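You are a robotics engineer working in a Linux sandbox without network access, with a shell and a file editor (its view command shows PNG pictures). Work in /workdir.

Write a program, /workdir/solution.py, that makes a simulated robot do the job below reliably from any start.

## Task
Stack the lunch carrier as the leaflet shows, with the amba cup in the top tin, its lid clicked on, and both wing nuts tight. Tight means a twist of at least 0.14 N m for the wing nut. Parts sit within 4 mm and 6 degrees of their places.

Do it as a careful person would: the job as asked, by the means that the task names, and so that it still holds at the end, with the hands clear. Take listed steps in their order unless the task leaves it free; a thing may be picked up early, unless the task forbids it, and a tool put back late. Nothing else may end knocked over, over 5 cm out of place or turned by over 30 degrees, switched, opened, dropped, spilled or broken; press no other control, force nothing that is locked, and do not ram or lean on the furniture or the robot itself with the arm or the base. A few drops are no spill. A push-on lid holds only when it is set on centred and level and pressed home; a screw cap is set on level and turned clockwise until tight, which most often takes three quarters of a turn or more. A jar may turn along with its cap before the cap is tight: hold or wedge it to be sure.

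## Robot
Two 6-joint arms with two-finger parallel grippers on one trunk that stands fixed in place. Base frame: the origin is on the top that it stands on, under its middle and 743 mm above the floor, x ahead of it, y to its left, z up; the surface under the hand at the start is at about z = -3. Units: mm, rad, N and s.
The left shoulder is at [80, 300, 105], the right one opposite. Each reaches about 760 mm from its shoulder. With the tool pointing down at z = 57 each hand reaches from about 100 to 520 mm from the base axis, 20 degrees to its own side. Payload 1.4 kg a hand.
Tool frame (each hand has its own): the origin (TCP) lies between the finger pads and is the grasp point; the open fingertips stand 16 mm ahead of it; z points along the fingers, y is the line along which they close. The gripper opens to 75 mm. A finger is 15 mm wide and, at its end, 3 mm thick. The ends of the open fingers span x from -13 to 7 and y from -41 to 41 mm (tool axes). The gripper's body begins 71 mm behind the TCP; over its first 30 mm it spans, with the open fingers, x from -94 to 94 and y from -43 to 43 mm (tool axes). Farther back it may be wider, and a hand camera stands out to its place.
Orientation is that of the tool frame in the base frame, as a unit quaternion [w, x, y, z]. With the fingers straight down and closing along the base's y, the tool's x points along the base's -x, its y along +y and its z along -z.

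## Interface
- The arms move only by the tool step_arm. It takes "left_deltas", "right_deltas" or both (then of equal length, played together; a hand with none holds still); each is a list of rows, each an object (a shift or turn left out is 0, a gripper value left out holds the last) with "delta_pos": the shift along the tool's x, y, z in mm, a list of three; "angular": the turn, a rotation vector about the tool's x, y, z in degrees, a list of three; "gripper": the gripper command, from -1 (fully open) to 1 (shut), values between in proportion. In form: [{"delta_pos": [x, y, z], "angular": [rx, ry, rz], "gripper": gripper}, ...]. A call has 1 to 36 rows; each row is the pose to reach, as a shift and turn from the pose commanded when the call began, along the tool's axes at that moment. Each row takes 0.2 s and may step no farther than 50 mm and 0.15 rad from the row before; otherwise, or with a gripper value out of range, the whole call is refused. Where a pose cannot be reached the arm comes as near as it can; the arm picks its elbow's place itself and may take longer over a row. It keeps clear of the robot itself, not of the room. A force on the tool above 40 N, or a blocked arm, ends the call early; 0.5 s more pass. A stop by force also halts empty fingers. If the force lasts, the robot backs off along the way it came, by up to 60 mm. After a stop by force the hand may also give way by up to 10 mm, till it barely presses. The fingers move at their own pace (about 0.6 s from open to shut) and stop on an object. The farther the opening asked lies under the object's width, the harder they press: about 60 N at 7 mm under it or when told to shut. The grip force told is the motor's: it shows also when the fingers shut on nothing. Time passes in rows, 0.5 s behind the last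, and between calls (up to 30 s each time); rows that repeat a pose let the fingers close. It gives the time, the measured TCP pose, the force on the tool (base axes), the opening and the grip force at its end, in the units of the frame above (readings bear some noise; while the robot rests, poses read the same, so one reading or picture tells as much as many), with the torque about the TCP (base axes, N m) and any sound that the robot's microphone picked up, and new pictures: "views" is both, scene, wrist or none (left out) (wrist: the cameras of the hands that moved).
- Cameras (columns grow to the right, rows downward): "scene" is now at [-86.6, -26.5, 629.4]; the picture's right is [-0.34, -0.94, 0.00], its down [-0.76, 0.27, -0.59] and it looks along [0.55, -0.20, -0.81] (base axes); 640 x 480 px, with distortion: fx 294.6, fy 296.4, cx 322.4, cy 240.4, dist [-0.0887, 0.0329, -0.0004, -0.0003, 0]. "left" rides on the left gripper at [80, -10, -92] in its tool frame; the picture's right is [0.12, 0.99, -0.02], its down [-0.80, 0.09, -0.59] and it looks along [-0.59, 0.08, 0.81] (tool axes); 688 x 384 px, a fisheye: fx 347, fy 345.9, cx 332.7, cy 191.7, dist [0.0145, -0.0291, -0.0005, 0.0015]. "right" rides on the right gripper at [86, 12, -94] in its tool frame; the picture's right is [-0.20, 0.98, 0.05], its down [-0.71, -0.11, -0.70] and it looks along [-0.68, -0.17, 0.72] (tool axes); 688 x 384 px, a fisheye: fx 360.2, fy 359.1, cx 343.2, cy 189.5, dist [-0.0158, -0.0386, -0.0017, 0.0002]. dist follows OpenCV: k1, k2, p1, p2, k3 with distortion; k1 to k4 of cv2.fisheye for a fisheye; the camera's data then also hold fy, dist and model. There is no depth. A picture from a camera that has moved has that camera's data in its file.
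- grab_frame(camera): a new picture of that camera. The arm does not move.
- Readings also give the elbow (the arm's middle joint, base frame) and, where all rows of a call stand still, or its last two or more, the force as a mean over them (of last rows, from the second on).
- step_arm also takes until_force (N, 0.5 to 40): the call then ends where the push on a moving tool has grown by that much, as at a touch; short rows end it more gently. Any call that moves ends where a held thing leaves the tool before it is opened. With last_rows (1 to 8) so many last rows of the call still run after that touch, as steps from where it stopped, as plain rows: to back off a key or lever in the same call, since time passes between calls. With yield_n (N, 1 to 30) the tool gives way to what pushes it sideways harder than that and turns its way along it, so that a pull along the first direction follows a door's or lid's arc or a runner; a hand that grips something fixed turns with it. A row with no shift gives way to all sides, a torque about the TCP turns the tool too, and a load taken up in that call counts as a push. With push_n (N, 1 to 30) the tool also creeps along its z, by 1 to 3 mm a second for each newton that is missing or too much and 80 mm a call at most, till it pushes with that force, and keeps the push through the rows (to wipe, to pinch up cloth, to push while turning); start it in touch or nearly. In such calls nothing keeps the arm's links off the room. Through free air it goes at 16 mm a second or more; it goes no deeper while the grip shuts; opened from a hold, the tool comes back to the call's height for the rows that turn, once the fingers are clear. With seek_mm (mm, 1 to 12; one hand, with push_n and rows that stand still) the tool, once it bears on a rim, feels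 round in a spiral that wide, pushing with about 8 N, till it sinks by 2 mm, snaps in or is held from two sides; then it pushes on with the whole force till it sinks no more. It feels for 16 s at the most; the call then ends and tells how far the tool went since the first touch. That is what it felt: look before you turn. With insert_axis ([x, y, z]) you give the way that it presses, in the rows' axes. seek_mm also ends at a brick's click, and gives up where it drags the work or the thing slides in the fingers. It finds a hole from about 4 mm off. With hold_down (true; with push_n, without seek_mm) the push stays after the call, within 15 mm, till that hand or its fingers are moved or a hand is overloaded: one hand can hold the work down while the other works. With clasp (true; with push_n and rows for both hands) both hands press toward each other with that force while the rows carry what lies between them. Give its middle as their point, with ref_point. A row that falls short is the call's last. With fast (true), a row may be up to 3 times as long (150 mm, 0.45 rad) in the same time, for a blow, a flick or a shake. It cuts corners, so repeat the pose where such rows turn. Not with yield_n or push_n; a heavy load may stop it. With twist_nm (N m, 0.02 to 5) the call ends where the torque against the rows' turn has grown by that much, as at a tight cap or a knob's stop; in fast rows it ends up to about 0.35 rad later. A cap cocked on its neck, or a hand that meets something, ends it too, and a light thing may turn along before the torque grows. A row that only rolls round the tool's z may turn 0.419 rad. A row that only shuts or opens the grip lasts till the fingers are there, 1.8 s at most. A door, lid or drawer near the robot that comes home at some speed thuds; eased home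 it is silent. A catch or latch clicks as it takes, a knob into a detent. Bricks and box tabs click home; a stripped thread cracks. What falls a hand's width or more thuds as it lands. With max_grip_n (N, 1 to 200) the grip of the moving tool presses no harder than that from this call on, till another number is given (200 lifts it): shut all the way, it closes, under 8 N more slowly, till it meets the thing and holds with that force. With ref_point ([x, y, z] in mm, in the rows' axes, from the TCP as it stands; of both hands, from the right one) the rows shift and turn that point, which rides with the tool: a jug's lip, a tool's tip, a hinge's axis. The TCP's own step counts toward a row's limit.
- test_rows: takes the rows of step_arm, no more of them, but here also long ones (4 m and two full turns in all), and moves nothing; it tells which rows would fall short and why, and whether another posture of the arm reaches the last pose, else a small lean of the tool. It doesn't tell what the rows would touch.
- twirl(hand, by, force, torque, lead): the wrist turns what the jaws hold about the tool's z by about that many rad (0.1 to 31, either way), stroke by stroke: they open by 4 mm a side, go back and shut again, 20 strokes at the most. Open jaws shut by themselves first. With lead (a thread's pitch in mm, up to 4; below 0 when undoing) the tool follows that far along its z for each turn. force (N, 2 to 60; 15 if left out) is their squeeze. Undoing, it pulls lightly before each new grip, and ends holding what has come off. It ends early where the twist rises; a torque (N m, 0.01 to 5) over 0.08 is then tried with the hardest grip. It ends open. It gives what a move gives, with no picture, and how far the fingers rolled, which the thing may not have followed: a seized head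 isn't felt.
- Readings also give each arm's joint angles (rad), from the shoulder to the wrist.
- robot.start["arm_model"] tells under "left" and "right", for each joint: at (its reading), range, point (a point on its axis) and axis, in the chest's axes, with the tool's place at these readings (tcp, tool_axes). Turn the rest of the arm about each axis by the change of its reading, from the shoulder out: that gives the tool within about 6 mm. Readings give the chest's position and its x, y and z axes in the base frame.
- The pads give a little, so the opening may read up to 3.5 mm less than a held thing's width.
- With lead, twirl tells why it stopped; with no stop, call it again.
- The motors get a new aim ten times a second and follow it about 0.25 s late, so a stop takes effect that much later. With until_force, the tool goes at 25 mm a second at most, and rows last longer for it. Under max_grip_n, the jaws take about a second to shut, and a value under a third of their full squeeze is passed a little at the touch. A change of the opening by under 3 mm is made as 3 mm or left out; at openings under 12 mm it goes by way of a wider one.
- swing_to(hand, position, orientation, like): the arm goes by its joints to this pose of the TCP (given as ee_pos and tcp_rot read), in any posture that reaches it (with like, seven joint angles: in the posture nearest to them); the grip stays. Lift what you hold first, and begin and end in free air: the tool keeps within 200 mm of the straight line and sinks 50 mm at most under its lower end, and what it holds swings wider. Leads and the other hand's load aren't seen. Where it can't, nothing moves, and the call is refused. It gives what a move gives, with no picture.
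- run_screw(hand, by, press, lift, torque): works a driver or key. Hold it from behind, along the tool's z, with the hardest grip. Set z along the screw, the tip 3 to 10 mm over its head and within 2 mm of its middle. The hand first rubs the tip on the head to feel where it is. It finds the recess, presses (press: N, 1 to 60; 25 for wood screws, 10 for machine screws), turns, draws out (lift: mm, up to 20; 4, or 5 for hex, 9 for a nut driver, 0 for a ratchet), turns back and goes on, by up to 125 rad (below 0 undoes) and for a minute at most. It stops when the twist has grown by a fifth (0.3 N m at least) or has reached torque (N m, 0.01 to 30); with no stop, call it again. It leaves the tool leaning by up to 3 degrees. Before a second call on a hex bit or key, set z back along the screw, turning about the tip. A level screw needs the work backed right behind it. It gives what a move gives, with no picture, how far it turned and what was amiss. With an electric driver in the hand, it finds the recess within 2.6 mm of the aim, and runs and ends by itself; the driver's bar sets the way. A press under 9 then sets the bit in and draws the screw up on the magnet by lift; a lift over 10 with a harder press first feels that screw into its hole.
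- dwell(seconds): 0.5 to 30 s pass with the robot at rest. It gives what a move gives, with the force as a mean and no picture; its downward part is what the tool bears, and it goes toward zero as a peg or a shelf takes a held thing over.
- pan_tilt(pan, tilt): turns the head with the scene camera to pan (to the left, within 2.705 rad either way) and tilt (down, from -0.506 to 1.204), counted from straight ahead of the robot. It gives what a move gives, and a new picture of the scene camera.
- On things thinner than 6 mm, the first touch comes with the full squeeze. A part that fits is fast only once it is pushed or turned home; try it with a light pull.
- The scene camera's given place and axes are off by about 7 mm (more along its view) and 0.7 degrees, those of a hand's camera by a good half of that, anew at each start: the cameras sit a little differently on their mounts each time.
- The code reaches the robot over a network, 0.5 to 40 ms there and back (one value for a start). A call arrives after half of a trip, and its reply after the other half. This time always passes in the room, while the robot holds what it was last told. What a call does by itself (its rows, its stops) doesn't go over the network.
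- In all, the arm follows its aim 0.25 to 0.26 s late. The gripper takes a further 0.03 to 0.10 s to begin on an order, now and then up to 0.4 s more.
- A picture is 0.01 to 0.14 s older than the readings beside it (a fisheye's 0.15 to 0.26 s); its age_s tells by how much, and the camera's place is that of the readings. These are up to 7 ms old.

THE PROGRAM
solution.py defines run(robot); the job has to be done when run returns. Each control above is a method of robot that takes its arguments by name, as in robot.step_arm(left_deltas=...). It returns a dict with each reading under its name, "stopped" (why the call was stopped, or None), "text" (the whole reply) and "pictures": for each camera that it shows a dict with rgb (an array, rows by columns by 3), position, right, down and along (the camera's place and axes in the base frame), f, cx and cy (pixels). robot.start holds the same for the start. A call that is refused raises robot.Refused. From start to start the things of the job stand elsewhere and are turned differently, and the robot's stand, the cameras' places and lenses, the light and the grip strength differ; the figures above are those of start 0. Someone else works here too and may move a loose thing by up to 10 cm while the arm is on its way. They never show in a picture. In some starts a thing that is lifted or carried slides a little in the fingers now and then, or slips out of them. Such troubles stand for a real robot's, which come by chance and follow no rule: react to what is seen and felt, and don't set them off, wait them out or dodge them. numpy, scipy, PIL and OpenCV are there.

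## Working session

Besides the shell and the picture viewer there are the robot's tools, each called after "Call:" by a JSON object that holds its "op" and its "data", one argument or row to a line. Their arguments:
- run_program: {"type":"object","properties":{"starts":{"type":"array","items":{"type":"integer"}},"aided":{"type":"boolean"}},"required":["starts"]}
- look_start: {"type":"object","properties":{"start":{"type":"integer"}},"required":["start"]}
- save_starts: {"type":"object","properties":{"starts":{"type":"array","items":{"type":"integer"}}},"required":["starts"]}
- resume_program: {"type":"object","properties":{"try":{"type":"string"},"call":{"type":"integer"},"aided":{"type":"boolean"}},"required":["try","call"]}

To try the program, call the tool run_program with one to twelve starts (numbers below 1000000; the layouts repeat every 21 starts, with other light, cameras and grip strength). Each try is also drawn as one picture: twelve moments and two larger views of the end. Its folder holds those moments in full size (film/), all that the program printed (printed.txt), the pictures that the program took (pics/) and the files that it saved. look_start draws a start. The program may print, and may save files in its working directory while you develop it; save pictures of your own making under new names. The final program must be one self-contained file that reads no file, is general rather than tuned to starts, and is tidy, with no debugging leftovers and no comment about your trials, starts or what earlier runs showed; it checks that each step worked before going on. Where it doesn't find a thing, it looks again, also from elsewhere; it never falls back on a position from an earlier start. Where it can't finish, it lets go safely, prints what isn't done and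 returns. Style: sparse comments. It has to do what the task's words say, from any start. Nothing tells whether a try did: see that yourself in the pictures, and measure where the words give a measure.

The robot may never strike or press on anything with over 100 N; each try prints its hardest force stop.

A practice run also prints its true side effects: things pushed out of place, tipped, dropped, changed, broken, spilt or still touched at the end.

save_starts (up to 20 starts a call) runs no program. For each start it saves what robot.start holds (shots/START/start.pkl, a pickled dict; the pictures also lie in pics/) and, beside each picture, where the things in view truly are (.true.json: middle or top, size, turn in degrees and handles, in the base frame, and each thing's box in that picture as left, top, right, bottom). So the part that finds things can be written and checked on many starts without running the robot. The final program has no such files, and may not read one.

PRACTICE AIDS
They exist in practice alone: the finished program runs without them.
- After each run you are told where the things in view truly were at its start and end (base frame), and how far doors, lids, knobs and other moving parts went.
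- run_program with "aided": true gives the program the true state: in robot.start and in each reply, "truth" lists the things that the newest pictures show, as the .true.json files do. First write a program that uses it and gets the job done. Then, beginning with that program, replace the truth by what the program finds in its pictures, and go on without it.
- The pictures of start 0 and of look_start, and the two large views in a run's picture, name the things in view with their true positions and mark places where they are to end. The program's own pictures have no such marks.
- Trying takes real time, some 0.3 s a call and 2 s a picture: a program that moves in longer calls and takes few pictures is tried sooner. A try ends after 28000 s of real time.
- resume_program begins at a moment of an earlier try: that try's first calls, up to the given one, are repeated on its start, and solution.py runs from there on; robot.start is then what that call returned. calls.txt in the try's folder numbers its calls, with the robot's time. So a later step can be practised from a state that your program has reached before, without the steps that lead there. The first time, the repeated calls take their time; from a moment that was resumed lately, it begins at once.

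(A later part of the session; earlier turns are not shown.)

```bash
cd /workdir; cat src/4_world.py src/5_plan.py
```

```text
# What is where: one Kalman filter over the arms' errors, the cameras' mounts and the parts

def spread(mm, rad):
    return np.r_[np.broadcast_to(mm, 3), np.broadcast_to(rad, 3)]


def on_table(mm, rad):
    return spread((mm, mm, 0.2), (0.003, 0.003, rad))


class World:
    ARM_PRIOR = {
        "offset": (0, (12, 12, 12, 50, 50, 50)),
        "flex": ((0, 1, 2, 10, 25, 10), (0.1, 2, 3, 8, 15, 10)),
        "play": ((3.5, 1.5, 1, 3, 3, 3), (1.5, 1.5, 1, 3, 3, 3)),
        "drift": (0, (2, 2, 2, 5, 5, 5)),
    }
    PLAY = 0.004

    def __init__(self, start):
        self.detect = Detector()
        self.lens = {name: Lens(picture) for name, picture in start["pictures"].items()}
        self.q = {hand: read_joints(hand, start) for hand in SIDE}
        self.gap = {hand: start[hand + "_finger_gap"] for hand in SIDE}
        self.slack = {hand: np.zeros(6) for hand in SIDE}
        self.mount = {hand: inv(fk(hand, self.q[hand])) @ camera_pose(start["pictures"][hand]) for hand in SIDE}
        self.head = camera_pose(start["pictures"]["scene"])
        self.parent, self.local, self.board_points = {}, {}, np.zeros((0, 3))
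        blocks = {"scale": (0.97, [0.035]), "table": (-4, [5]),
                  "head": (0, spread(6, 0.012)), "shake": (0, spread(1, 0.003))}
        for hand in SIDE:
            blocks[hand, "mount"] = 0, spread(4, 0.008)
            for name, (mean, sigma) in self.ARM_PRIOR.items():
                blocks[hand, name] = np.multiply(mean, 1e-3), np.multiply(sigma, 1e-3)
        blocks.update({name: (0, np.ones(6)) for name in PARTS})
        ends = np.cumsum([len(sigma) for _, sigma in blocks.values()])
        self.slot = {name: slice(end - len(block[1]), end) for (name, block), end in zip(blocks.items(), ends)}
        self.x = np.concatenate([np.broadcast_to(mean, len(sigma)) for mean, sigma in blocks.values()])
        self.cov = np.diag(np.concatenate([sigma for _, sigma in blocks.values()]) ** 2)

    @property
    def scale(self):
        return self.x[self.slot["scale"]][0]

    @property
    def table(self):
        return self.x[self.slot["table"]][0]

    def held(self, hand):
        return next((name for name, parent in self.parent.items() if parent == hand), None)

    def load(self, hand):
        name = self.held(hand)
        return (PARTS[name].mass, apply(self.local[name], 20 * UP)) if name else (0.0, UP)

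    def joint_error(self, hand, q, x=None):
        x = self.x if x is None else x
        offset, flex, play, drift = (x[..., self.slot[hand, name]] for name in self.ARM_PRIOR)
        return offset + flex * sum(gravity(hand, q, self.load(hand))) + play * self.slack[hand] + drift

    def tool(self, hand, q, x=None):
        return fk(hand, q + self.joint_error(hand, q, x))

    def joints(self, hand, tool):
        """The readings at which the tool truly stands at these poses."""
        q = ik(hand, tool)
        return q - self.joint_error(hand, q)

    def pose(self, name, x=None):
        x = self.x if x is None else x
        if name == "table":
            return raised(x[..., self.slot[name]][..., 0])
        if name in SIDE:
            return self.tool(name, self.q[name], x)
        return self.pose(self.parent[name], x) @ shifted(self.local[name], x[..., self.slot[name]])

    def relative(self, name, to):
        return inv(self.pose(to)) @ self.pose(name)

    def camera(self, name, x=None):
        x = self.x if x is None else x
        if name == "scene":
            return self.head @ shifted(pose(), x[..., self.slot["head"]] + x[..., self.slot["shake"]])
        return self.pose(name, x) @ self.mount[name] @ shifted(pose(), x[..., self.slot[name, "mount"]])

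    def fade(self, block, keep, sigma):
        slot = self.slot[block]
        self.x[slot] *= keep
        self.cov[slot] *= np.reshape(keep, (-1, 1))
        self.cov[:, slot] *= keep
        self.cov[slot, slot] += np.diag(np.square(sigma))

    def put(self, name, parent, local, sigma):
        self.parent[name], self.local[name] = parent, local
        self.fade(name, 0.0, sigma)

    def lay(self, name, place, yaw, mm, rad):
        """Take the part to rest on the table."""
        local = pose((*place[:2], 0), rot(2, yaw)) @ PARTS[name].rest
        sigma = on_table(mm, rad) + (spread((0, 0, 3), (0.1, 0.1, 0)) if name in NUTS + ("block",) else 0)
        self.put(name, "table", local, sigma)

    def doubt(self, name, sigma):
        self.fade(name, 1.0, sigma)

    def forget(self, name):
        self.parent.pop(name, None)

    def read(self, reply):
        for hand in SIDE:
            q = read_joints(hand, reply)
            step, self.q[hand], self.gap[hand] = q - self.q[hand], q, reply[hand + "_finger_gap"]
            self.slack[hand] = np.clip(self.slack[hand] - step / self.PLAY, -1, 1)
            keep = np.exp(-np.abs(step) / 0.6 - min(norm(step) * 5, 0.06))
            self.fade((hand, "drift"), keep, np.multiply(self.ARM_PRIOR["drift"][1], 1e-3) * np.sqrt(1 - keep ** 2))

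    def model(self):
        """Owner, class, place and outline number of everything that a picture may show."""
        rows = []
        for hand in SIDE:
            rows += [(hand, "finger", (1, s * (self.gap[hand] / 2 + 1.3), 15.5), -1) for s in (1, -1)]
        for name in self.parent:
            rows += [(name, label, point, -1) for label, point in PARTS[name].marks]
            for label, line in PARTS[name].lines:
                rows += [(name, label, point, len(rows)) for point in line]
        owner, label, place, outline = zip(*rows)
        return np.array(owner), np.array([CLASSES.index(c) for c in label]), np.array(place), np.array(outline)

    def project(self, camera, owner, place, x):
        """Pixels, their derivatives by the state, pixels per mm, and which lie ahead of the camera."""
        tries = np.vstack([x, x + 1e-5 * np.eye(len(x))])
        view, points = inv(self.camera(camera, tries)), np.zeros((len(tries), len(place), 3))
        for name in set(owner.tolist()):
            size = 1.0 if name in SIDE else tries[:, self.slot["scale"], None]
            points[:, owner == name] = apply(view @ self.pose(name, tries), place[owner == name] * size)
        lens, at = self.lens[camera], points[0]
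        pixel = lens.pixel(at)
        slope = np.stack([lens.pixel(at + d) - pixel for d in 1e-3 * np.eye(3)], -1) / 1e-3
        jac = slope @ (points[1:] - at).transpose(1, 2, 0) / 1e-5
        return pixel, jac, lens.focal[0] / norm(at), lens.shows(at, -60)

    def drop_ray(self, camera, pixel, height):
        eye = self.camera(camera)
        ray = self.lens[camera].ray(pixel) @ eye[:3, :3].T
        return eye[:3, 3] + ray * (self.table + height * self.scale - eye[2, 3]) / np.minimum(ray[..., 2:], -1e-3)

    def match_points(self, camera, found):
        """Pair key points with detections, the surest first; also the state that they suggest."""
        owner, label, place, outline = self.model()
        marks = np.nonzero(outline < 0)[0]
        pixel, jac, zoom, ahead = self.project(camera, owner[marks], place[marks], self.x)
        i, j = np.nonzero((label[marks, None] == found[:, 0]) & ahead[:, None])
        shift, cov, pairs = np.zeros(len(self.x)), self.cov, []
        while len(i):
            miss = found[j, 1:3] - pixel[i] - jac[i] @ shift
            noise = 2 * point_noise(found[j], zoom[i])[:, None, None] ** 2 * np.eye(2)
            scatter = ((jac.reshape(-1, len(shift)) @ cov).reshape(jac.shape) @ jac.swapaxes(1, 2))[i] + noise
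            far = (miss * np.linalg.solve(scatter, miss[..., None])[..., 0]).sum(-1)
            like = found[j, 3] ** 2 * (1 + far / 8) ** -5 / np.sqrt(np.linalg.det(scatter))
            share = like / (np.bincount(i, like)[i] + np.bincount(j, like)[j] - like + 2e-5)
            best = np.argmax(np.where(far < 20, share, 0))
            if far[best] >= 20 or share[best] < 0.55:
                break
            gain = cov @ jac[i[best]].T @ np.linalg.inv(scatter[best])
            shift, cov = shift + gain @ miss[best], cov - gain @ jac[i[best]] @ cov
            pairs.append((marks[i[best]], j[best]))
            rest = (i != i[best]) & (j != j[best])
            i, j = i[rest], j[rest]
        return np.array(pairs, int).reshape(-1, 2), self.x + shift, cov

    def discover(self, camera, found):
        """Put parts that are new or have moved where the picture shows them. True if there were any."""
        pairs = self.match_points(camera, found)[0]
        owner, label = self.model()[:2]
        spare = np.delete(found, pairs[:, 1], 0)
        lens, view, changed = self.lens[camera], inv(self.camera(camera)), False
        for name, part in PARTS.items():
            anchor, known = CLASSES.index(part.marks[0][0]), name in self.parent
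            if known and (self.parent[name] != "table"
                          or ((owner[pairs[:, 0]] == name) & (label[pairs[:, 0]] == anchor)).any()):
                continue
            labels = np.array([CLASSES.index(c) for c, _ in part.marks])
            shape = apply(part.rest, [p for _, p in part.marks]) * self.scale
            yaws = np.arange(0, 2 * np.pi, 0.07)
            best = 0.0, None
            for row in np.nonzero((spare[:, 0] == anchor) & (spare[:, 3] > 0.45))[0]:
                spot = self.drop_ray(camera, spare[row, 1:3], shape[0, 2] / self.scale)
                if not on_the_bench(spot) or known and norm(spot - self.pose(name)[:3, 3]) > 150:
                    continue
                points = spot + apply(spun(yaws), shape - shape[0])
                miss = norm(lens.pixel(apply(view, points))[:, :, None] - spare[:, 1:3])
                slop = 1.5 + (2 + 0.06 * norm(shape - shape[0])[:, None]) * lens.focal[0] / norm(apply(view, spot))
                fit = (np.exp(-(miss / slop) ** 2 / 2) * spare[:, 3] * (labels[:, None] == spare[:, 0])).max(-1).sum(-1)
                if fit.max() > best[0]:
                    yaw = yaws[fit.argmax()]
                    best = fit.max(), (row, spot - rot(2, yaw) @ shape[0], yaw, fit.max() - spare[row, 3] > 0.25)
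            if best[1]:
                row, place, yaw, turned = best[1]
                self.lay(name, place, yaw, 15, 0.2 if turned else 0.9)
                spare, changed = np.delete(spare, row, 0), True
        return changed

    def see(self, camera, picture):
        """Fit the state to a picture. Gives how much of each part was recognised."""
        found = self.detect(picture["rgb"], camera in SIDE)
        if camera == "scene":
            self.head = camera_pose(picture)
            self.fade("shake", 0.0, spread(1, 0.003))
        self.discover(camera, found)
        pairs, x, cov = self.match_points(camera, found)
        owner, label, place, outline = self.model()
        i, j = pairs.T
        edge = found[(found[:, 0] >= len(POINT_CLASSES)) & (found[:, 0] != CLASSES.index("board"))]
        edge = edge[::len(edge) // 500 + 1]
        for _ in range(5):
            pixel, jac, zoom, ahead = self.project(camera, owner, place, x)
            sigma = point_noise(found[j], zoom[i])
            miss = found[j, 1:3] - pixel[i]
            trust = 1 / (1 + (norm(miss) / sigma) ** 2 / 6)
            k, e, normal = match_outlines(edge, pixel, label, outline, ahead)
            gap = ((edge[e, 1:3] - pixel[k]) * normal).sum(-1)
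            across = (normal[:, None] @ jac[k])[:, 0]
            blur = point_noise(edge[e], zoom[k]) ** 2
            close = np.exp(-gap ** 2 / (12 * blur + 12 * ((across @ cov) * across).sum(-1)))
            count = np.bincount(outline[k], close, len(owner))[outline[k]]
            rows = np.vstack([jac[i].reshape(-1, len(x)), across])
            weight = np.r_[np.repeat(trust / sigma ** 2, 2), close / blur * count / (30 + count ** 2 / 12)]
            cov = np.linalg.solve(np.eye(len(x)) + self.cov @ (rows.T * weight) @ rows, self.cov)
            x = self.x + cov @ (rows.T * weight) @ (np.r_[miss.ravel(), gap] + rows @ (x - self.x))
        self.x, self.cov = x, (cov + cov.T) / 2
        if camera == "scene":
            foot = self.drop_ray(camera, found[found[:, 0] == CLASSES.index("board"), 1:3], 0)
            self.board_points = np.vstack([self.board_points, foot[on_the_bench(foot)]])
        return {name: (trust * found[j, 3])[owner[i] == name].sum() + min(close[owner[k] == name].sum() / 25, 2)
                for name in self.parent}


def on_the_bench(point):
    return (np.abs(point[..., 0] - 350) < 480) & (np.abs(point[..., 1]) < 860)


def point_noise(found, zoom):
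    return np.sqrt(0.1 + found[:, 4] ** 2 + (0.3 * zoom) ** 2)


def match_outlines(edge, pixel, label, outline, ahead):
    """The nearest outline piece of its class for each edge point: piece, point and the piece's normal."""
    pieces = np.nonzero((outline[:-1] >= 0) & (outline[:-1] == outline[1:]) & ahead[:-1] & ahead[1:])[0]
    middle = (pixel[pieces] + pixel[pieces + 1]) / 2
    far, nearest = cKDTree(np.c_[label[pieces] * 1e3, middle]).query(edge[:, :3] * (1e3, 1, 1))
    points = np.nonzero(far < 40)[0]
    pieces = pieces[nearest[points]]
    along = pixel[pieces + 1] - pixel[pieces]
    return pieces, points, along[:, ::-1] * (1, -1) / (norm(along)[:, None] + 1e-9)

# Room to move

OPEN = 75.0
MUST_STAY_LEVEL = TINS + ("cup", "frame")


class Trouble(Exception):
    """A step that did not go as planned."""


def balls(a, b, count, radius):
    return np.c_[np.linspace(a, b, count), np.full(count, radius)]


FINGER = np.vstack([balls((7 - r, r, z), (max(z - 21, -85) + r, r, z), count, r) for z, r, count in (
    (14.5, 1.5, 3), (9, 2, 3), (2, 2.7, 3), (-8, 3.7, 4), (-20, 5, 4), (-33, 7.3, 4), (-47, 10, 4), (-60, 12, 4))])
PALM = np.vstack([balls((-80, y, -80), (-4, y, -80), 5, 12) for y in (-31, 0, 31)] + [
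    balls((-84, 0, -100), (-44, 0, -100), 2, 16), balls((-44, 0, -110), (-44, 0, -185), 4, 34)])
LIMBS = (balls((0, 0, 70), (0, 0, 264), 5, 48), balls((10, 0, 45), (245, 0, 60), 6, 46),
         balls((28, 0, -30), (60, 0, -74), 2, 36))
TRUNK = np.vstack([balls((-62, 0, 20), (-90, 0, 620), 12, 70), balls((0, 0, 105), (0, 0, 150), 2, 50)]
                  + [balls((60, y, 10), (60, y, 105), 2, 66) for y in (300, -300)]
                  + [balls((x, y - 75, -5), (x, y + 75, -5), 5, 40) for x in (45, 75) for y in (300, -300)])


class Space:
    def __init__(self, world):
        self.world, self.board, self.rng = world, None, np.random.default_rng(0)
        self.sides = -640.0, 640.0

    def widen(self):
        """Other work may stand beyond the stretch of table on which the parts lie."""
        across = np.array([self.world.pose(name)[1, 3] for name in self.world.parent])
        self.sides = min([self.sides[0], *(across - 110)]), max([self.sides[1], *(across + 110)])

    def hand_balls(self, hand, gap):
        mount = self.world.mount[hand]
        camera = apply(mount, (0, 0, -13))
        fingers = [(FINGER + (0, gap / 2, 0, 0)) * (1, s, 1, 1) for s in (1, -1)]
        out = np.vstack([*fingers, PALM, balls((-10, 0, -120), camera, 6, 9), [*camera, 21]])
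        out[:, 3] += 0.03 * norm(out[:, :3] - 16 * UP)
        return out

    def arm_balls(self, hand, q, gap=None):
        frames = links(hand, q + self.world.joint_error(hand, q))
        groups = [*zip(frames, LIMBS), (frames[-1], self.hand_balls(hand, self.world.gap[hand] if gap is None else gap))]
        return (np.concatenate([apply(frame, group[:, :3]) for frame, group in groups], -2),
                np.concatenate([group[:, 3] for _, group in groups]), frames[-1])

    def distance(self, points, skip=(), moved=None, table=True):
        """From points to the nearest part or piece of furniture; moved gives other poses for parts."""
        world, flat = self.world, points.reshape(-1, 3)
        x, y, z = flat.T
        beyond = np.maximum(np.min([y - self.sides[0], self.sides[1] - y], 0), z - 300)
        far = np.minimum(np.min([z - world.table + (4 if table else 100), 790 - x, beyond], 0), 100)
        for name in world.parent.keys() - set(skip):
            local = apply(inv(moved[name] if moved and name in moved else world.pose(name)), flat) / world.scale
            shell = PARTS[name].shell
            near = np.nonzero(((local > shell.min(0) - 90) & (local < shell.max(0) + 90)).all(-1))[0]
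            far[near] = np.minimum(far[near], PARTS[name].distance(local[near]) * world.scale)
        if self.board:
            place, half = self.board
            x, y, z = apply(inv(place), flat).T
            far = np.minimum(far, np.max([np.abs(x) - half, (0.59 * z - y) / 1.16 - 8, y - 205, z - 290], 0))
        return far.reshape(points.shape[:-1])

    def clearance(self, hand, q, gap=None, skip=(), moved=None, cargo=True, other=None):
        """The least gap round the arm and its load, for each posture; other: where the other arm will be."""
        world, name = self.world, self.world.held(hand)
        points, radii, tool = self.arm_balls(hand, q, gap)
        if name and cargo:
            shell = apply(tool @ world.relative(name, hand), PARTS[name].shell * world.scale)
            points, radii = np.concatenate([points, shell], -2), np.r_[radii, np.ones(shell.shape[-2])]
        far = self.distance(points, (*skip, name), moved)
        partner = OTHER[hand]
        beside, size, _ = self.arm_balls(partner, np.reshape(world.q[partner] if other is None else other, (-1, 6)))
        big = size > 9
        robot = np.vstack([np.c_[beside[:, big].reshape(-1, 3), np.tile(size[big] + 20, len(beside))], TRUNK])
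        squares = (points ** 2).sum(-1)[..., None] + (robot[:, :3] ** 2).sum(-1) - 2 * points @ robot[:, :3].T
        body = (np.sqrt(np.abs(squares)) - robot[:, 3]).min(-1)
        body[..., :3] = 100
        return (np.minimum(far, body) - radii).min(-1)

    def fits(self, hand, tools, room=0.12, **options):
        """Clearance at each tool pose; very low where the joints have no room."""
        q = self.world.joints(hand, tools)
        ok = joint_room(q) > room
        out = np.full(ok.shape, -1e3)
        if ok.any():
            out[ok] = np.concatenate([self.clearance(hand, part, **options)
                                      for part in np.array_split(q[ok], ok.sum() // 200 + 1)])
        return out

    def find_board(self):
        points = self.world.board_points[:, :2]
        if len(points) < 20:
            return
        a, b = points[self.rng.integers(len(points), size=(2, 300))]
        across = (b - a)[:, ::-1] * (1, -1) / (norm(b - a)[:, None] + 1e-9)
        inside = (np.abs(((points - a[:, None]) * across[:, None]).sum(-1)) < 12) & (norm(b - a) > 40)[:, None]
        points = points[inside[inside.sum(-1).argmax()]]
        if len(points) < 20:
            return
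        middle = points.mean(0)
        back = np.linalg.svd(points - middle, full_matrices=False)[2][1]
        place = pose((*middle, self.world.table), rot(2, bearing(back * np.sign(back @ middle)) - np.pi / 2))
        low, high = np.percentile((points - middle) @ place[:2, 0], (0.5, 99.5))
        self.board = place @ pose(((low + high) / 2, 0, 0)), max((high - low) / 2, 440 - (high - low) / 2) + 10

    def route(self, hand, goal, gap=None, margin=22):
        """Postures that lead from here to the goal: trees grow from both ends until they meet."""
        world, name, rng = self.world, self.world.held(hand), self.rng
        ends = np.array([world.q[hand], goal])
        if joint_room(goal) < 0:
            raise Trouble("out of reach")
        gap = max(world.gap[hand], gap or 0)
        least, tools = self.clearance(hand, ends, gap) - 2, world.tool(hand, ends)
        upright = world.relative(name, hand)[:3, 2] if name in MUST_STAY_LEVEL else None
        level = None if upright is None else min(np.cos(0.16), (tools[:, 2, :3] @ upright).min() - 0.004)
        room = min(0.06, joint_room(ends).min() - 0.01)

        def free(q):
            need = np.minimum(margin, (least + 70 * np.abs(q[:, None] - ends).max(-1)).min(-1))
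            ok = joint_room(q) > room
            if level:
                ok &= world.tool(hand, q)[:, 2, :3] @ upright > level
            if ok.any():
                ok[ok] = self.clearance(hand, q[ok], gap) >= need[ok]
            return ok

        def line(a, b):
            return np.linspace(a, b, int(np.abs(a - b).max() / 0.03) + 3)

        def grow(tree, target):
            branch = min(tree, key=lambda path: norm((path[-1] - target) * (2, 2, 2, 1, 1, 0.6)))
            postures = line(branch[-1], target)
            ok = free(postures)
            tree.append(branch + [target if ok.all() else postures[ok.argmin() * 3 // 4]])
            return ok.all()

        def targets():
            yield ends[0]
            for lift in (40, 100, 180):
                yield from world.joints(hand, raised(lift) @ tools[::-1])
            for reach in (0.4, 0.7, 1, 1, 1.5, 1.5):
                size = reach * rng.random((500, 1))
                step = size * rng.normal(size=(500, 6)) * spread(130, (0, 0, 1) if level else (0.5, 0.5, 1))
                step[:, 2] += 100 * size[:, 0]
                swing = pose(arm_base(hand)) @ spun(size[:, 0] * rng.normal(size=500)) @ pose(-arm_base(hand))
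                tries = world.joints(hand, swing @ shifted(tools[rng.integers(2, size=500)], step))
                yield from tries[free(tries)][:50]

        trees = [[ends[0]]], [[ends[1]]]
        for count, target in enumerate(targets()):
            if joint_room(target) > room:
                grow(trees[count % 2], target)
                if grow(trees[1 - count % 2], trees[count % 2][-1][-1]):
                    break
        else:
            raise Trouble("no free way for the %s arm" % hand)
        corners = trees[0][-1] + trees[1][-1][::-1]
        path = np.vstack([line(a, b)[::-4][::-1] for a, b in zip(corners, corners[1:])] + [goal])
        short = [ends[0]]
        while len(path):
            far = next((i for i in range(len(path) - 1, 0, -1) if free(line(short[-1], path[i])).all()), 0)
            short, path = short + [path[far]], path[far + 1:]
        return np.array(short)

    def viewpoint(self, hand, points, distance, elevation=(0.5, 1.2), across=None, other=None):
        """A tool pose from which the hand's camera sees the points, if possible at right angles to across."""
        world, rng, count = self.world, self.rng, 20000
        points = np.reshape(points, (-1, 3))
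        far = distance * rng.uniform(1, 1.5, count) ** 2
        axes = aim(rng.uniform(-np.pi, np.pi, count), np.pi / 2 - rng.uniform(*elevation, count))
        eyes = pose(points.mean(0) - axes[..., 2] * far[:, None], axes @ rot(2, rng.uniform(-np.pi, np.pi, count))
                    @ rot(0, rng.uniform(-0.32, -0.08, count)) @ rot(1, rng.uniform(-0.3, 0.3, count)))
        tools = eyes @ inv(world.camera(hand)) @ world.pose(hand)
        q = world.joints(hand, tools)
        cost = 2 * far / distance + 0.3 * norm(q - world.q[hand])
        if across is not None:
            cost += 3 * (axes[..., 2] @ across / norm(across)) ** 2
        cost += 20 * (~world.lens[hand].shows(apply(inv(eyes), points), 50)).mean(-1)
        within, best = np.nonzero(joint_room(q) > 0.12)[0], []
        for batch in np.array_split(within[np.argsort(cost[within])], 12):
            best += [*batch[self.fits(hand, tools[batch], gap=OPEN, other=other) > 20]]
            if len(best) > 40:
                break
        if not best:
            raise Trouble("no place to look from")
        partner = OTHER[hand]
        screens, size, _ = self.arm_balls(partner, world.q[partner] if other is None else np.reshape(other, (-1, 6))[0])
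        rays = eyes[best, None, None, :3, 3] + np.linspace(0.1, 0.85, 16)[:, None] * (
            points[:, None] - eyes[best, None, None, :3, 3])
        gaps, nearest = cKDTree(screens).query(rays)
        hidden = ((gaps < size[nearest] + 3) | (self.distance(rays, (world.held(partner),)) < 0)).any(-1)
        return tools[best[np.argmin(cost[best] + 5 * hidden.mean(-1))]]
```

```bash
cd /workdir; cat src/6_rig.py
```

```text
# Moving the arms

def parked(hand):
    return pose((250, 480 * SIDE[hand], 230), aim(0.75 * SIDE[hand], 0.6))


class Rig:
    FRICTION = np.array([4, 13, 14, 14, 13, 12]) * 1e-3
    STIFFNESS = np.array([80, 80, 80, 40, 10, 10.0])
    JUMP = np.array([2.5, 3.5, 2.5, 2.2, 2.2, 3]) * 1e-3
    SUBSETS = (np.arange(64)[:, None] >> np.arange(6)) & 1

    def __init__(self, robot):
        self.robot, self.world, self.reply = robot, World(robot.start), robot.start
        self.space = Space(self.world)
        self.command = {hand: fk(hand, self.world.q[hand]) for hand in SIDE}
        self.lead = {hand: np.outer((-1, 1), self.FRICTION) for hand in SIDE}
        self.seen = {}

    def note(self, reply):
        self.reply = reply
        self.world.read(reply)
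        return reply

    def look(self, *cameras):
        """Take pictures; tells how much of each part they showed."""
        self.seen = dict.fromkeys(PARTS, 0.0)
        for camera in cameras:
            for name, share in self.world.see(camera, self.robot.grab_frame(camera=camera)["pictures"][camera]).items():
                self.seen[name] += share
        return self.seen

    def gaze(self, pan, tilt):
        reply = self.robot.pan_tilt(pan=float(np.clip(pan, -2.7, 2.7)), tilt=float(np.clip(tilt, 0.3, 1.2)))
        return self.world.see("scene", self.note(reply)["pictures"]["scene"])

    def face(self, point):
        way = point - self.world.head[:3, 3]
        return self.gaze(bearing(way), np.arctan2(-way[2], norm(way[:2])))

    def anchor(self, hand):
        """Command the pose outright, as rows count from the commanded pose and that cannot be read."""
        tool = raised(10) @ fk(hand, self.world.q[hand])
        orientation = np.roll(Rotation.from_matrix(tool[:3, :3]).as_quat(), 1)
        self.note(self.robot.swing_to(hand=hand, position=tool[:3, 3].tolist(), orientation=orientation.tolist()))
        self.command[hand] = tool

    def sag(self, hand, q):
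        return gravity(hand, q, self.world.load(hand))[1] / self.STIFFNESS

    def send(self, hand, postures, gap=None, **options):
        tools = [self.command[hand]]
        if np.isnan(postures).any():
            raise Trouble("out of reach")
        for tool in fk(hand, np.clip(postures, JOINT_LOW + 0.01, JOINT_HIGH - 0.01)):
            tools += [*straight(tools[-1], tool, 48, 0.145)]
        for first in range(1, len(tools), 36):
            part = np.array(tools[first:first + 36])
            steps = step_between(pose(), inv(self.command[hand]) @ part)
            rows = [{"delta_pos": s[:3].tolist(), "angular": np.degrees(s[3:]).tolist()} for s in steps]
            if gap is not None:
                rows[0]["gripper"] = float(np.clip(1 - 2 * gap / OPEN, -1, 1))
            reply = self.note(self.robot.step_arm(**{hand + "_deltas": rows}, **options))
            self.command[hand] = part[-1]
            if reply["stopped"] or "out of reach" in reply["text"]:
                self.command[hand] = fk(hand, self.world.q[hand])
                if not options.keys() & {"until_force", "twist_nm"}:
                    raise Trouble(reply["stopped"] or "the %s arm fell short" % hand)
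                break
        return self.reply

    def follow(self, hand, postures, rest=2, learn=False, **options):
        """Pass through these readings, commanding each joint ahead by what its friction takes."""
        start, lead = self.world.q[hand], self.lead[hand]
        way, reached = np.zeros(postures.shape), start
        for i, posture in enumerate(postures):
            way[i] = np.sign(posture - reached) * (np.abs(posture - reached) > 0.0015)
            reached = np.where(way[i] != 0, posture, reached)
        commands = postures - self.sag(hand, postures) + lead.mean(0) + way * (lead[1] - lead[0]) / 2
        reply = self.send(hand, np.vstack([commands] + [commands[-1]] * rest), **options)
        if learn and not reply["stopped"]:
            short = np.clip(postures[-1] - self.world.q[hand], -0.012, 0.012)
            stuck = np.abs(self.world.q[hand] - start) < 0.3 * np.abs(postures[-1] - start)
            short = np.where(stuck & (way[-1] != 0), way[-1] * np.maximum(np.abs(short), 0.004), short)
            lead += short * np.where(way[-1] == [[-1], [1]], 0.6, 0.25 * (way[-1] != 0))
        return reply

    def past_slack(self, hand, postures):
        """The readings that bring the links where these would without the gears' play."""
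        world = self.world
        steps = postures - world.q[hand]
        play = np.maximum(world.x[world.slot[hand, "play"]], 0)
        return postures + play * (world.slack[hand] * np.abs(np.clip(steps / 0.002, -1, 1)) + np.clip(steps / 0.002, -1, 1))

    def slide(self, hand, tool, mm=12, rad=0.07, learn=False, **options):
        postures = self.world.joints(hand, straight(self.world.pose(hand), tool, mm, rad))
        if joint_room(postures).min() < -0.02:
            raise Trouble("out of reach")
        return self.follow(hand, self.past_slack(hand, postures), learn=learn, **options)

    def nudge(self, hand, step, point, tolerance, **options):
        """Make a small step about the point with as few joints as will do, since each one moves by jerks."""
        q = self.world.q[hand]
        jac, wish = jacobian(hand, q, point) / tolerance[:, None], step / tolerance
        used = jac * self.SUBSETS[:, None]
        moves = np.linalg.solve(used.swapaxes(1, 2) @ used + 100 * np.eye(6), (wish @ used)[..., None])[..., 0]
        cost = norm(wish - moves @ jac.T) ** 2 + self.SUBSETS @ (norm(jac.T) * self.JUMP) ** 2
        move = moves[1 + cost[1:].argmin()]
        move = np.sign(move) * np.maximum(np.abs(move), 0.002)
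        return self.follow(hand, self.past_slack(hand, q + move[None]), learn=True, **options)

    def push(self, hand, force):
        """Bear on what the fingertips touch, by commanding each joint beyond it as far as its stiffness needs."""
        q = self.world.q[hand]
        torques = jacobian(hand, q, apply(fk(hand, q), 16 * UP))[:3].T @ force / 1e3
        goal = q + torques / self.STIFFNESS + np.tanh(torques / self.STIFFNESS / 0.02) * self.FRICTION
        return self.send(hand, np.vstack([np.linspace(ik(hand, self.command[hand]), goal, 4)[1:], goal, goal]))

    def travel(self, hand, tool, gap=None, rest=3, **options):
        route = self.space.route(hand, self.world.joints(hand, tool), gap, **options)
        pace, postures = 0.7 if self.world.held(hand) else 1.0, []
        for a, b in zip(route, route[1:]):
            fine = np.linspace(a, b, 100)
            tools = fk(hand, fine)
            steps = step_between(tools[:-1], tools[1:])
            rows = np.max([norm(steps[:, :3]) / 42, norm(steps[:, 3:]) / 0.13,
                           np.abs(np.diff(fine, axis=0)).max(-1) / 0.16], 0).cumsum() / pace
            marks = np.r_[np.arange(1, rows[-1] - 0.5), max(rows[-1] - 0.3, rows[-1] / 2), rows[-1]]
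            postures += [*(a + np.outer(np.interp(marks, np.r_[0, rows], np.linspace(0, 1, 100)), b - a))]
        return self.follow(hand, np.array(postures), rest, gap=gap)

    def jaws(self, hand, gap, **options):
        self.send(hand, ik(hand, self.command[hand])[None].repeat(2, 0), gap, **options)
        return self.world.gap[hand]

    def park(self, hand):
        if norm((parked(hand) - self.world.pose(hand))[:3, 3]) > 40:
            self.travel(hand, parked(hand), rest=1)
```

```bash
cd /workdir; cat src/7_job.py
```

```text
# Grips

BEST_GRIP = 33


class Grip:
    """Tool poses on a part, as (way of holding, turn by which the part looks the same)."""

    def __init__(self, ways, turns, width, spare, force, seat_turns=None):
        self.place, self.axes, self.depth, self.cost = (np.array(column, float) for column in zip(*ways))
        self.turns, self.seat_turns = (spun(np.arange(n) * 2 * np.pi / n) for n in (turns, seat_turns or turns))
        self.width, self.spare, self.force = width, spare, force

    def tools(self, scale, seated=False):
        return (self.seat_turns if seated else self.turns) @ (pose(self.place * scale, self.axes) @ raised(-self.depth))[:, None]


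def round_grip(z, width, force):
    ways = [((0, 0, z), aim(0, lean), 11, 4 * abs(lean - 0.35)) for lean in np.arange(0.0, 0.85, 0.1)]
    return Grip(ways, 24, width, 18, force)


TIN_GRIP = Grip([(rot(2, side * angle) @ (0, side * TIN_RADIUS, 42), aim(side * angle, lean), 10, 6 * abs(lean - 0.5))
                 for side in (1, -1) for angle in np.arange(-1.0, 1.05, 0.2) for lean in np.arange(0.35, 1.05, 0.13)],
                2, 3, 22, 200)
NUT_GRIP = Grip([((0, 0, WING_Z), rot(0, -np.pi / 2) @ aim(heading, lean), 12.5, 3 * abs(lean))
                 for heading in (np.pi / 2, -np.pi / 2) for lean in np.arange(-0.6, 0.75, 0.1)], 1, 32, 16, 40, 36)
GRIPS = {
    "frame": Grip([((ROD_X, 0, z), aim(heading, lean), 4, abs(lean - 1.2) + z / 100) for z in (85, 130, 175)
                   for heading in (1.3, 1.6, 1.9, -1.3, -1.6, -1.9) for lean in (1.05, 1.2, 1.35)], 2, 5.6, 34, 200),
    **dict.fromkeys(TINS, TIN_GRIP), **dict.fromkeys(NUTS, NUT_GRIP),
    "cup": round_grip(20, 42, 25), "cap": round_grip(7.5, 49, 20), "lid": round_grip(23, 25, 200),
    "handle": Grip([((0, 0, GRIP_Z), aim(np.pi / 2, lean), 6, 3 * abs(lean - 0.6))
                    for lean in np.arange(0.2, 1.0, 0.1)], 2, 16, 24, 200),
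}


Seat = namedtuple("Seat", "base x z entry")
SEATS = {  # on which part each one ends, where, and the height at which it first meets its guide
    **{name: Seat("frame", 0, PLATE_TOP + i * TIN_PITCH, ROD_TOP - EAR_Z + EAR_HALF) for i, name in enumerate(TINS)},
    "cup": Seat("cream", 0, 6, 14), "cap": Seat("cup", 0, 22, 27), "lid": Seat("cream", 0, 43, 46),
    "handle": Seat("frame", 0, 208, ROD_TOP),
    NUTS[0]: Seat("frame", ROD_X, ROD_TOP - 4.7, ROD_TOP), NUTS[1]: Seat("frame", -ROD_X, ROD_TOP - 4.7, ROD_TOP),
}


# The job

class Job:
    def __init__(self, robot):
        self.rig = Rig(robot)
        self.world, self.space = self.rig.world, self.rig.space

    def opening(self, name):
        return GRIPS[name].width * self.world.scale + GRIPS[name].spare

    def upright(self, name):
        place = self.world.pose(name)
        return pose(place[:3, 3], rot(2, bearing(place[:3, 0])))

    def goal(self, name, above=0.0):
        seat = SEATS[name]
        return self.upright(seat.base) @ pose(np.array([seat.x, 0, seat.z]) * self.world.scale + above * UP)

    def entry(self, name):
        return (SEATS[name].entry - SEATS[name].z) * self.world.scale

    def sweep(self):
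        for pan in (-1.15, -0.4, 0.4, 1.15):
            self.rig.gaze(pan, 0.95)
        self.space.find_board()
        self.space.widen()

    def survey(self):
        self.sweep()
        for hand in SIDE:
            self.rig.anchor(hand)
            self.rig.look(hand)
        for hand in SIDE:
            self.rig.park(hand)
        self.sweep()

    def grip_scores(self, name, hand, place, lifts=(0, 50), seated=False):
        """How good each grip is with the part at this place; below zero where it will not do."""
        tools = place @ GRIPS[name].tools(self.world.scale, seated)
        away = ik(OTHER[hand], parked(OTHER[hand]))
        clear = self.space.fits(hand, tools, gap=self.opening(name), moved={name: place}, other=away)
        room = np.min([joint_room(self.world.joints(hand, raised(lift) @ tools)) for lift in lifts], 0)
        score = BEST_GRIP + np.minimum(clear - 6, 0) + 25 * np.minimum(room - 0.25, 0) - GRIPS[name].cost[:, None]
        return np.where((clear > 0) & (room > 0.1), score, -1e3)

    def seat_scores(self, name, hand):
        entry = self.entry(name)
        return self.grip_scores(name, hand, self.goal(name), (0, entry / 2, entry + 20), True).max(-1)

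    def best_grip(self, name, later):
        """The hand and grip to take the part with, given each hand's scores for the ways of holding it."""
        scores = np.array([self.grip_scores(name, hand, self.world.pose(name)) + later[hand][:, None] for hand in SIDE])
        hand, way, spin = np.unravel_index(scores.argmax(), scores.shape)
        if scores.max() > 0:
            return list(SIDE)[hand], GRIPS[name].tools(self.world.scale)[way, spin]

    def nearest_turn(self, name, hand, place, grip):
        tools = place @ GRIPS[name].turns @ grip
        return tools[norm(step_between(self.world.pose(hand), tools)[:, 3:]).argmin()]

    def close_in(self, hand, target, cameras):
        rig, world = self.rig, self.world
        rig.slide(hand, target(), 5, learn=True)
        for _ in range(4):
            rig.look(*cameras)
            step = step_between(world.pose(hand) @ raised(12), target() @ raised(12))
            if norm(step[:3]) < 1.8:
                break
            rig.nudge(hand, step, apply(world.pose(hand), 12 * UP), spread(1, 0.03))

    def pick(self, name, hand, grip):
        rig, world = self.rig, self.world
        expected = world.pose(name)
        rig.park(OTHER[hand])
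        rig.travel(hand, raised(50) @ expected @ grip, self.opening(name))
        world.doubt(name, on_table(4, 0.05))
        for height in (50, 22, 10):
            if rig.look(hand)[name] < 0.5 and height == 50 or norm((world.pose(name) - expected)[:3, 3]) > 25:
                raise Trouble("the %s is not where it was" % name)
            if height > 10:
                rig.slide(hand, raised(22 if height == 50 else 10) @ self.nearest_turn(name, hand, world.pose(name), grip))
        self.close_in(hand, lambda: self.nearest_turn(name, hand, world.pose(name), grip), (hand,))
        gap = rig.jaws(hand, 0, max_grip_n=GRIPS[name].force)
        width = GRIPS[name].width * world.scale
        if not max(width - 6, 0.7) < gap < width + 4:
            rig.jaws(hand, self.opening(name))
            rig.slide(hand, raised(50) @ world.pose(hand))
            raise Trouble("the fingers missed the %s" % name)
        world.put(name, hand, world.relative(name, hand), spread(3, 0.06))
        rig.look(hand)
        rig.slide(hand, raised(50) @ world.pose(hand))
        world.doubt(name, spread(1, 0.03))
        rig.look(hand)

    def best_turn(self, name, hand, place, turns, lifts):
        """The turn of the held part at which the arm has most room at this place."""
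        tools = place @ turns @ self.world.relative(hand, name)
        room = np.min([joint_room(self.world.joints(hand, raised(lift) @ tools)) for lift in lifts], 0)
        clear = self.space.fits(hand, tools, 0.03, gap=self.opening(name), cargo=False, other=ik(OTHER[hand], parked(OTHER[hand])))
        score = np.minimum(clear, 12) + 40 * np.minimum(room, 0.3) - 1e3 * (room < 0.03)
        if score.max() < -3:
            raise Trouble("no room to set the %s down" % name)
        return turns[score.argmax()]

    def bring(self, name, hand, place, **options):
        return self.rig.slide(hand, place @ self.world.relative(hand, name), **options)

    def release(self, name, hand, parent):
        rig, world = self.rig, self.world
        world.put(name, parent, world.relative(name, parent), spread(2, 0.03))
        rig.follow(hand, world.q[hand][None])
        rig.jaws(hand, self.opening(name) - 4)

    def set_down(self, name, hand, place):
        rig, world = self.rig, self.world
        place = place @ self.best_turn(name, hand, place, GRIPS[name].turns, (0, 50))
        rig.travel(hand, raised(50) @ place @ world.relative(hand, name))
        for height in (10, -2):
            world.doubt(name, spread(1, 0.03))
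            rig.look(hand)
            self.bring(name, hand, raised(height) @ place, mm=max(height, 4))
        self.release(name, hand, "table")
        flat = world.pose(name) @ inv(PARTS[name].rest)
        world.lay(name, flat[:3, 3], bearing(flat[:3, 0]), 4, 0.1)
        self.back_off(name, hand)
        rig.look(hand)

    def back_off(self, name, hand):
        tool = self.world.pose(hand)
        path = straight(tool, tool @ raised(-40) if name == "frame" else raised(40) @ tool, 5, 1)
        count = np.argmin([*(joint_room(self.world.joints(hand, path)) > 0), False])
        if count:
            self.rig.slide(hand, path[count - 1])

    def free_places(self, name, centre, count):
        """Resting poses with room round them, at random but mostly near the centre."""
        world, rng, part = self.world, self.space.rng, PARTS[name]
        spots = centre + rng.normal(size=(1500, 2)) * np.linspace(20, 200, 1500)[:, None]
        places = pose(np.c_[spots, np.full(1500, world.table)], rot(2, rng.uniform(-np.pi, np.pi, 1500))) @ part.rest
        outline = apply(places, part.shell * world.scale) * (1, 1, 0) + (world.table + 8) * UP
        gaps = self.space.distance(outline, (name,), table=False).min(-1)
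        bases = np.min([norm(spots - arm_base(hand)[:2]) for hand in SIDE], 0)
        return places[(gaps > 35) & (bases > 220) & (spots[:, 0] > 140) & (spots[:, 0] < 520) & (np.abs(spots[:, 1]) < 600)][:count]

    def shift(self, name, places, worth):
        """Carry the part to the best of the places that a hand can bring it to."""
        take = {hand: self.grip_scores(name, hand, self.world.pose(name)) for hand in SIDE}
        best = 0.0, None
        for i in np.argsort(worth)[::-1]:
            if worth[i] + 2 * BEST_GRIP < best[0]:
                break
            for hand in (hand for hand in SIDE if take[hand].max() > 0):
                scores = take[hand] + self.grip_scores(name, hand, places[i]).max(-1)[:, None] + worth[i]
                if scores.max() > best[0]:
                    best = scores.max(), (hand, np.unravel_index(scores.argmax(), scores.shape), places[i])
        if not best[1]:
            raise Trouble("no way to move the %s" % name)
        hand, grip, place = best[1]
        self.pick(name, hand, GRIPS[name].tools(self.world.scale)[grip])
        self.set_down(name, hand, place)

    def stage(self, name, later):
        """Move the part to where a hand can take it in a way that suits its seat."""
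        places = self.free_places(name, (300, self.world.pose(name)[1, 3] / 2), 60)
        worth = [max((self.grip_scores(name, hand, place).max(-1) + later[hand]).max() for hand in SIDE) for place in places]
        self.shift(name, places, np.maximum(worth, 10 - norm(places[:, :2, 3] - (300, 0)) / 50))

    def take(self, name):
        later = {hand: self.seat_scores(name, hand) for hand in SIDE}
        for _ in range(3):
            choice = self.best_grip(name, later)
            if choice:
                self.pick(name, *choice)
                return choice[0]
            self.stage(name, later)
        raise Trouble("no grip suits the %s" % name)

    def guides(self, name):
        """The points of a part that have to meet the frame's."""
        if name in TINS + ("handle",):
            z = EAR_Z - EAR_HALF if name in TINS else 0
            return np.array([(ROD_X, 0, z), (-ROD_X, 0, z)]) * self.world.scale
        return np.zeros((1, 3))

    def watch(self, hand, points, tools, elevation):
        """Bring the other hand's camera to bear on the points while this hand passes through the tool poses."""
        helper, world = OTHER[hand], self.world
        eye = (tools[0] @ world.mount[hand])[:3, 3]
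        view = self.space.viewpoint(helper, points, 150, elevation, points.mean(0) - eye, world.joints(hand, tools))
        self.rig.travel(helper, view, OPEN)

    def offsets(self, name, place):
        return apply(self.world.pose(name), self.guides(name)) - apply(place, self.guides(name))

    def align(self, name, hand, target, within):
        """Look and nudge until the held part's guides stand over their places; target gives the part's pose."""
        rig, world = self.rig, self.world
        centre = pose(self.guides(name).mean(0))
        tolerance = spread((0.5, 0.5, 1.5), (0.03, 0.03, 0.008 if len(self.guides(name)) > 1 else 0.2))
        for attempt in range(14):
            world.doubt(name, spread(0.15, 0.003))
            rig.look(hand, OTHER[hand])
            off = self.offsets(name, target())
            if norm(off[:, :2]).max() < within + 0.05 * attempt and np.abs(off[:, 2]).max() < 2.5:
                return
            rig.nudge(hand, step_between(world.pose(name) @ centre, target() @ centre),
                      (world.pose(name) @ centre)[:3, 3], tolerance)

    def present(self, name, hand):
        """Hold the part just over its guides, in view of both hands. Gives its pose at any height over the seat."""
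        rig, world = self.rig, self.world
        entry = self.entry(name)
        spin = self.best_turn(name, hand, self.goal(name), GRIPS[name].seat_turns, (0, entry / 2, entry + 20))

        def target(above):
            return self.goal(name, above) @ spin

        start = entry + (50 if name == "cup" else 20)
        rig.travel(hand, target(start) @ world.relative(hand, name))
        tools = np.array([target(z) for z in (entry, start, entry / 2, 0)]) @ world.relative(hand, name)
        self.watch(hand, apply(target(entry), self.guides(name)), tools, (0.7, 1.2) if name in ("cup", "cap") else (0.25, 0.7))
        world.doubt("frame", on_table(3, 0.03))
        world.doubt(name, spread(2, 0.04))
        rig.look(hand, OTHER[hand])
        self.bring(name, hand, target(entry + 8), mm=6, learn=True)
        return target

    def insert(self, name, hand):
        rig, world = self.rig, self.world
        target, entry = self.present(name, hand), self.entry(name)
        for _ in range(8):
            self.align(name, hand, lambda: target(entry + 4), 0.8)
            depth = min(7, entry + 2)
            self.bring(name, hand, target(entry - depth), mm=3)
            world.doubt("frame", spread((0.5, 0.5, 0.1), 0.004))
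            world.doubt(name, spread(0.5, 0.02))
            rig.look(hand, OTHER[hand])
            off = self.offsets(name, target(entry))
            if off[:, 2].max() < -min(2.5, entry / 2):
                break
            self.bring(name, hand, target(entry + 6), mm=5)
        else:
            raise Trouble("the %s does not go on" % name)
        for height in [*np.arange(entry - 25, 8, -25), 4, -2] if entry > 8 else []:
            self.bring(name, hand, target(height), mm=6)
            world.doubt("frame", spread((1, 1, 0.1), (0.005, 0.005, 0.02)))
            world.doubt(name, spread(0.5, 0.02))
            rig.look(hand, OTHER[hand])
        self.release(name, hand, SEATS[name].base)
        frame = self.upright("frame")
        world.lay("frame", frame[:3, 3], bearing(frame[:3, 0]), 2, 0.02)
        self.back_off(name, hand)
        rig.look(hand, OTHER[hand])

    def press_cap(self, hand):
        rig, world = self.rig, self.world
        headings, leans = np.arange(24) * np.pi / 12, np.arange(0, 0.8, 0.08)[:, None]
        tips = pose(9.4 * world.scale * UP, aim(headings, leans)) @ pose((-4, 0, -16))
        clear = self.space.fits(hand, self.upright("cap") @ tips, 0.15, gap=0, skip=("cap", "cup"))
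        tip = tips[np.unravel_index((np.minimum(clear, 10) - 20 * leans).argmax(), clear.shape)]
        tip = pose(r=self.upright("cap")[:3, :3]) @ tip

        def target(above):
            return pose(world.pose("cap")[:3, 3] + above * UP) @ tip

        rig.jaws(hand, 14)
        rig.travel(hand, target(25), margin=8)
        rig.look(hand, OTHER[hand])
        self.close_in(hand, lambda: target(5), (hand, OTHER[hand]))
        rig.slide(hand, target(-2), 3)
        for force in (8, 14, 20, 26, 32):
            if "click" in rig.push(hand, -force * UP)["text"]:
                break
        rig.follow(hand, world.q[hand][None])
        self.back_off("cap", hand)
        world.doubt("cap", spread(2, 0.05))
        rig.look(hand, OTHER[hand])

    def on_rod(self, name):
        """Take the nut to sit square on its rod, at about the height and turn believed."""
        nut = self.world.relative(name, "frame")
        place = pose((SEATS[name].x * self.world.scale, 0, nut[2, 3]), rot(2, bearing(nut[:3, 0])))
        self.world.put(name, "frame", place, spread((0.2, 0.2, 1), (0.01, 0.01, 0.3)))

    def best_stroke(self, name, hand):
        """The grip, across the wings or the hub, from which the nut can be turned farthest; and how far."""
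        headings, leans = -np.arange(72) * np.pi / 36, np.arange(0.4, 0.9, 0.08)[:, None]
        grips = pose(13 * self.world.scale * UP, aim(headings, leans)) @ raised(-9)
        clear = self.space.fits(hand, self.upright(name) @ grips, 0.07, gap=44, skip=(name,), cargo=False) > 1
        reach = np.cumprod([np.roll(clear, -i, 1) for i in range(24)], 0).sum(0) * (np.arange(72) % 18 == 0)
        best = np.unravel_index((reach - 3 * leans).argmax(), reach.shape)
        return grips[best], (reach[best] - 1) * np.pi / 36

    def stroke(self, name, hand):
        rig, world = self.rig, self.world
        grip, angle = self.best_stroke(name, hand)
        rig.travel(hand, raised(16) @ self.upright(name) @ grip, 44, margin=5)
        rig.look(hand, OTHER[hand])
        self.close_in(hand, lambda: self.upright(name) @ grip, (hand, OTHER[hand]))
        rig.jaws(hand, 0, max_grip_n=200)
        axis = self.upright(name)
        world.put(name, hand, world.relative(name, hand), spread(1.5, 0.1))
        tools = axis @ spun(-np.linspace(0, angle, int(angle / 0.1) + 2)[1:]) @ inv(axis) @ world.pose(hand)
        rig.follow(hand, rig.past_slack(hand, world.joints(hand, tools)))
        rig.follow(hand, world.q[hand][None])
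        rig.jaws(hand, 44)
        self.on_rod(name)
        world.doubt("frame", on_table(3, 0.04))
        rig.look(hand, OTHER[hand])
        rig.slide(hand, raised(16) @ world.pose(hand))
```

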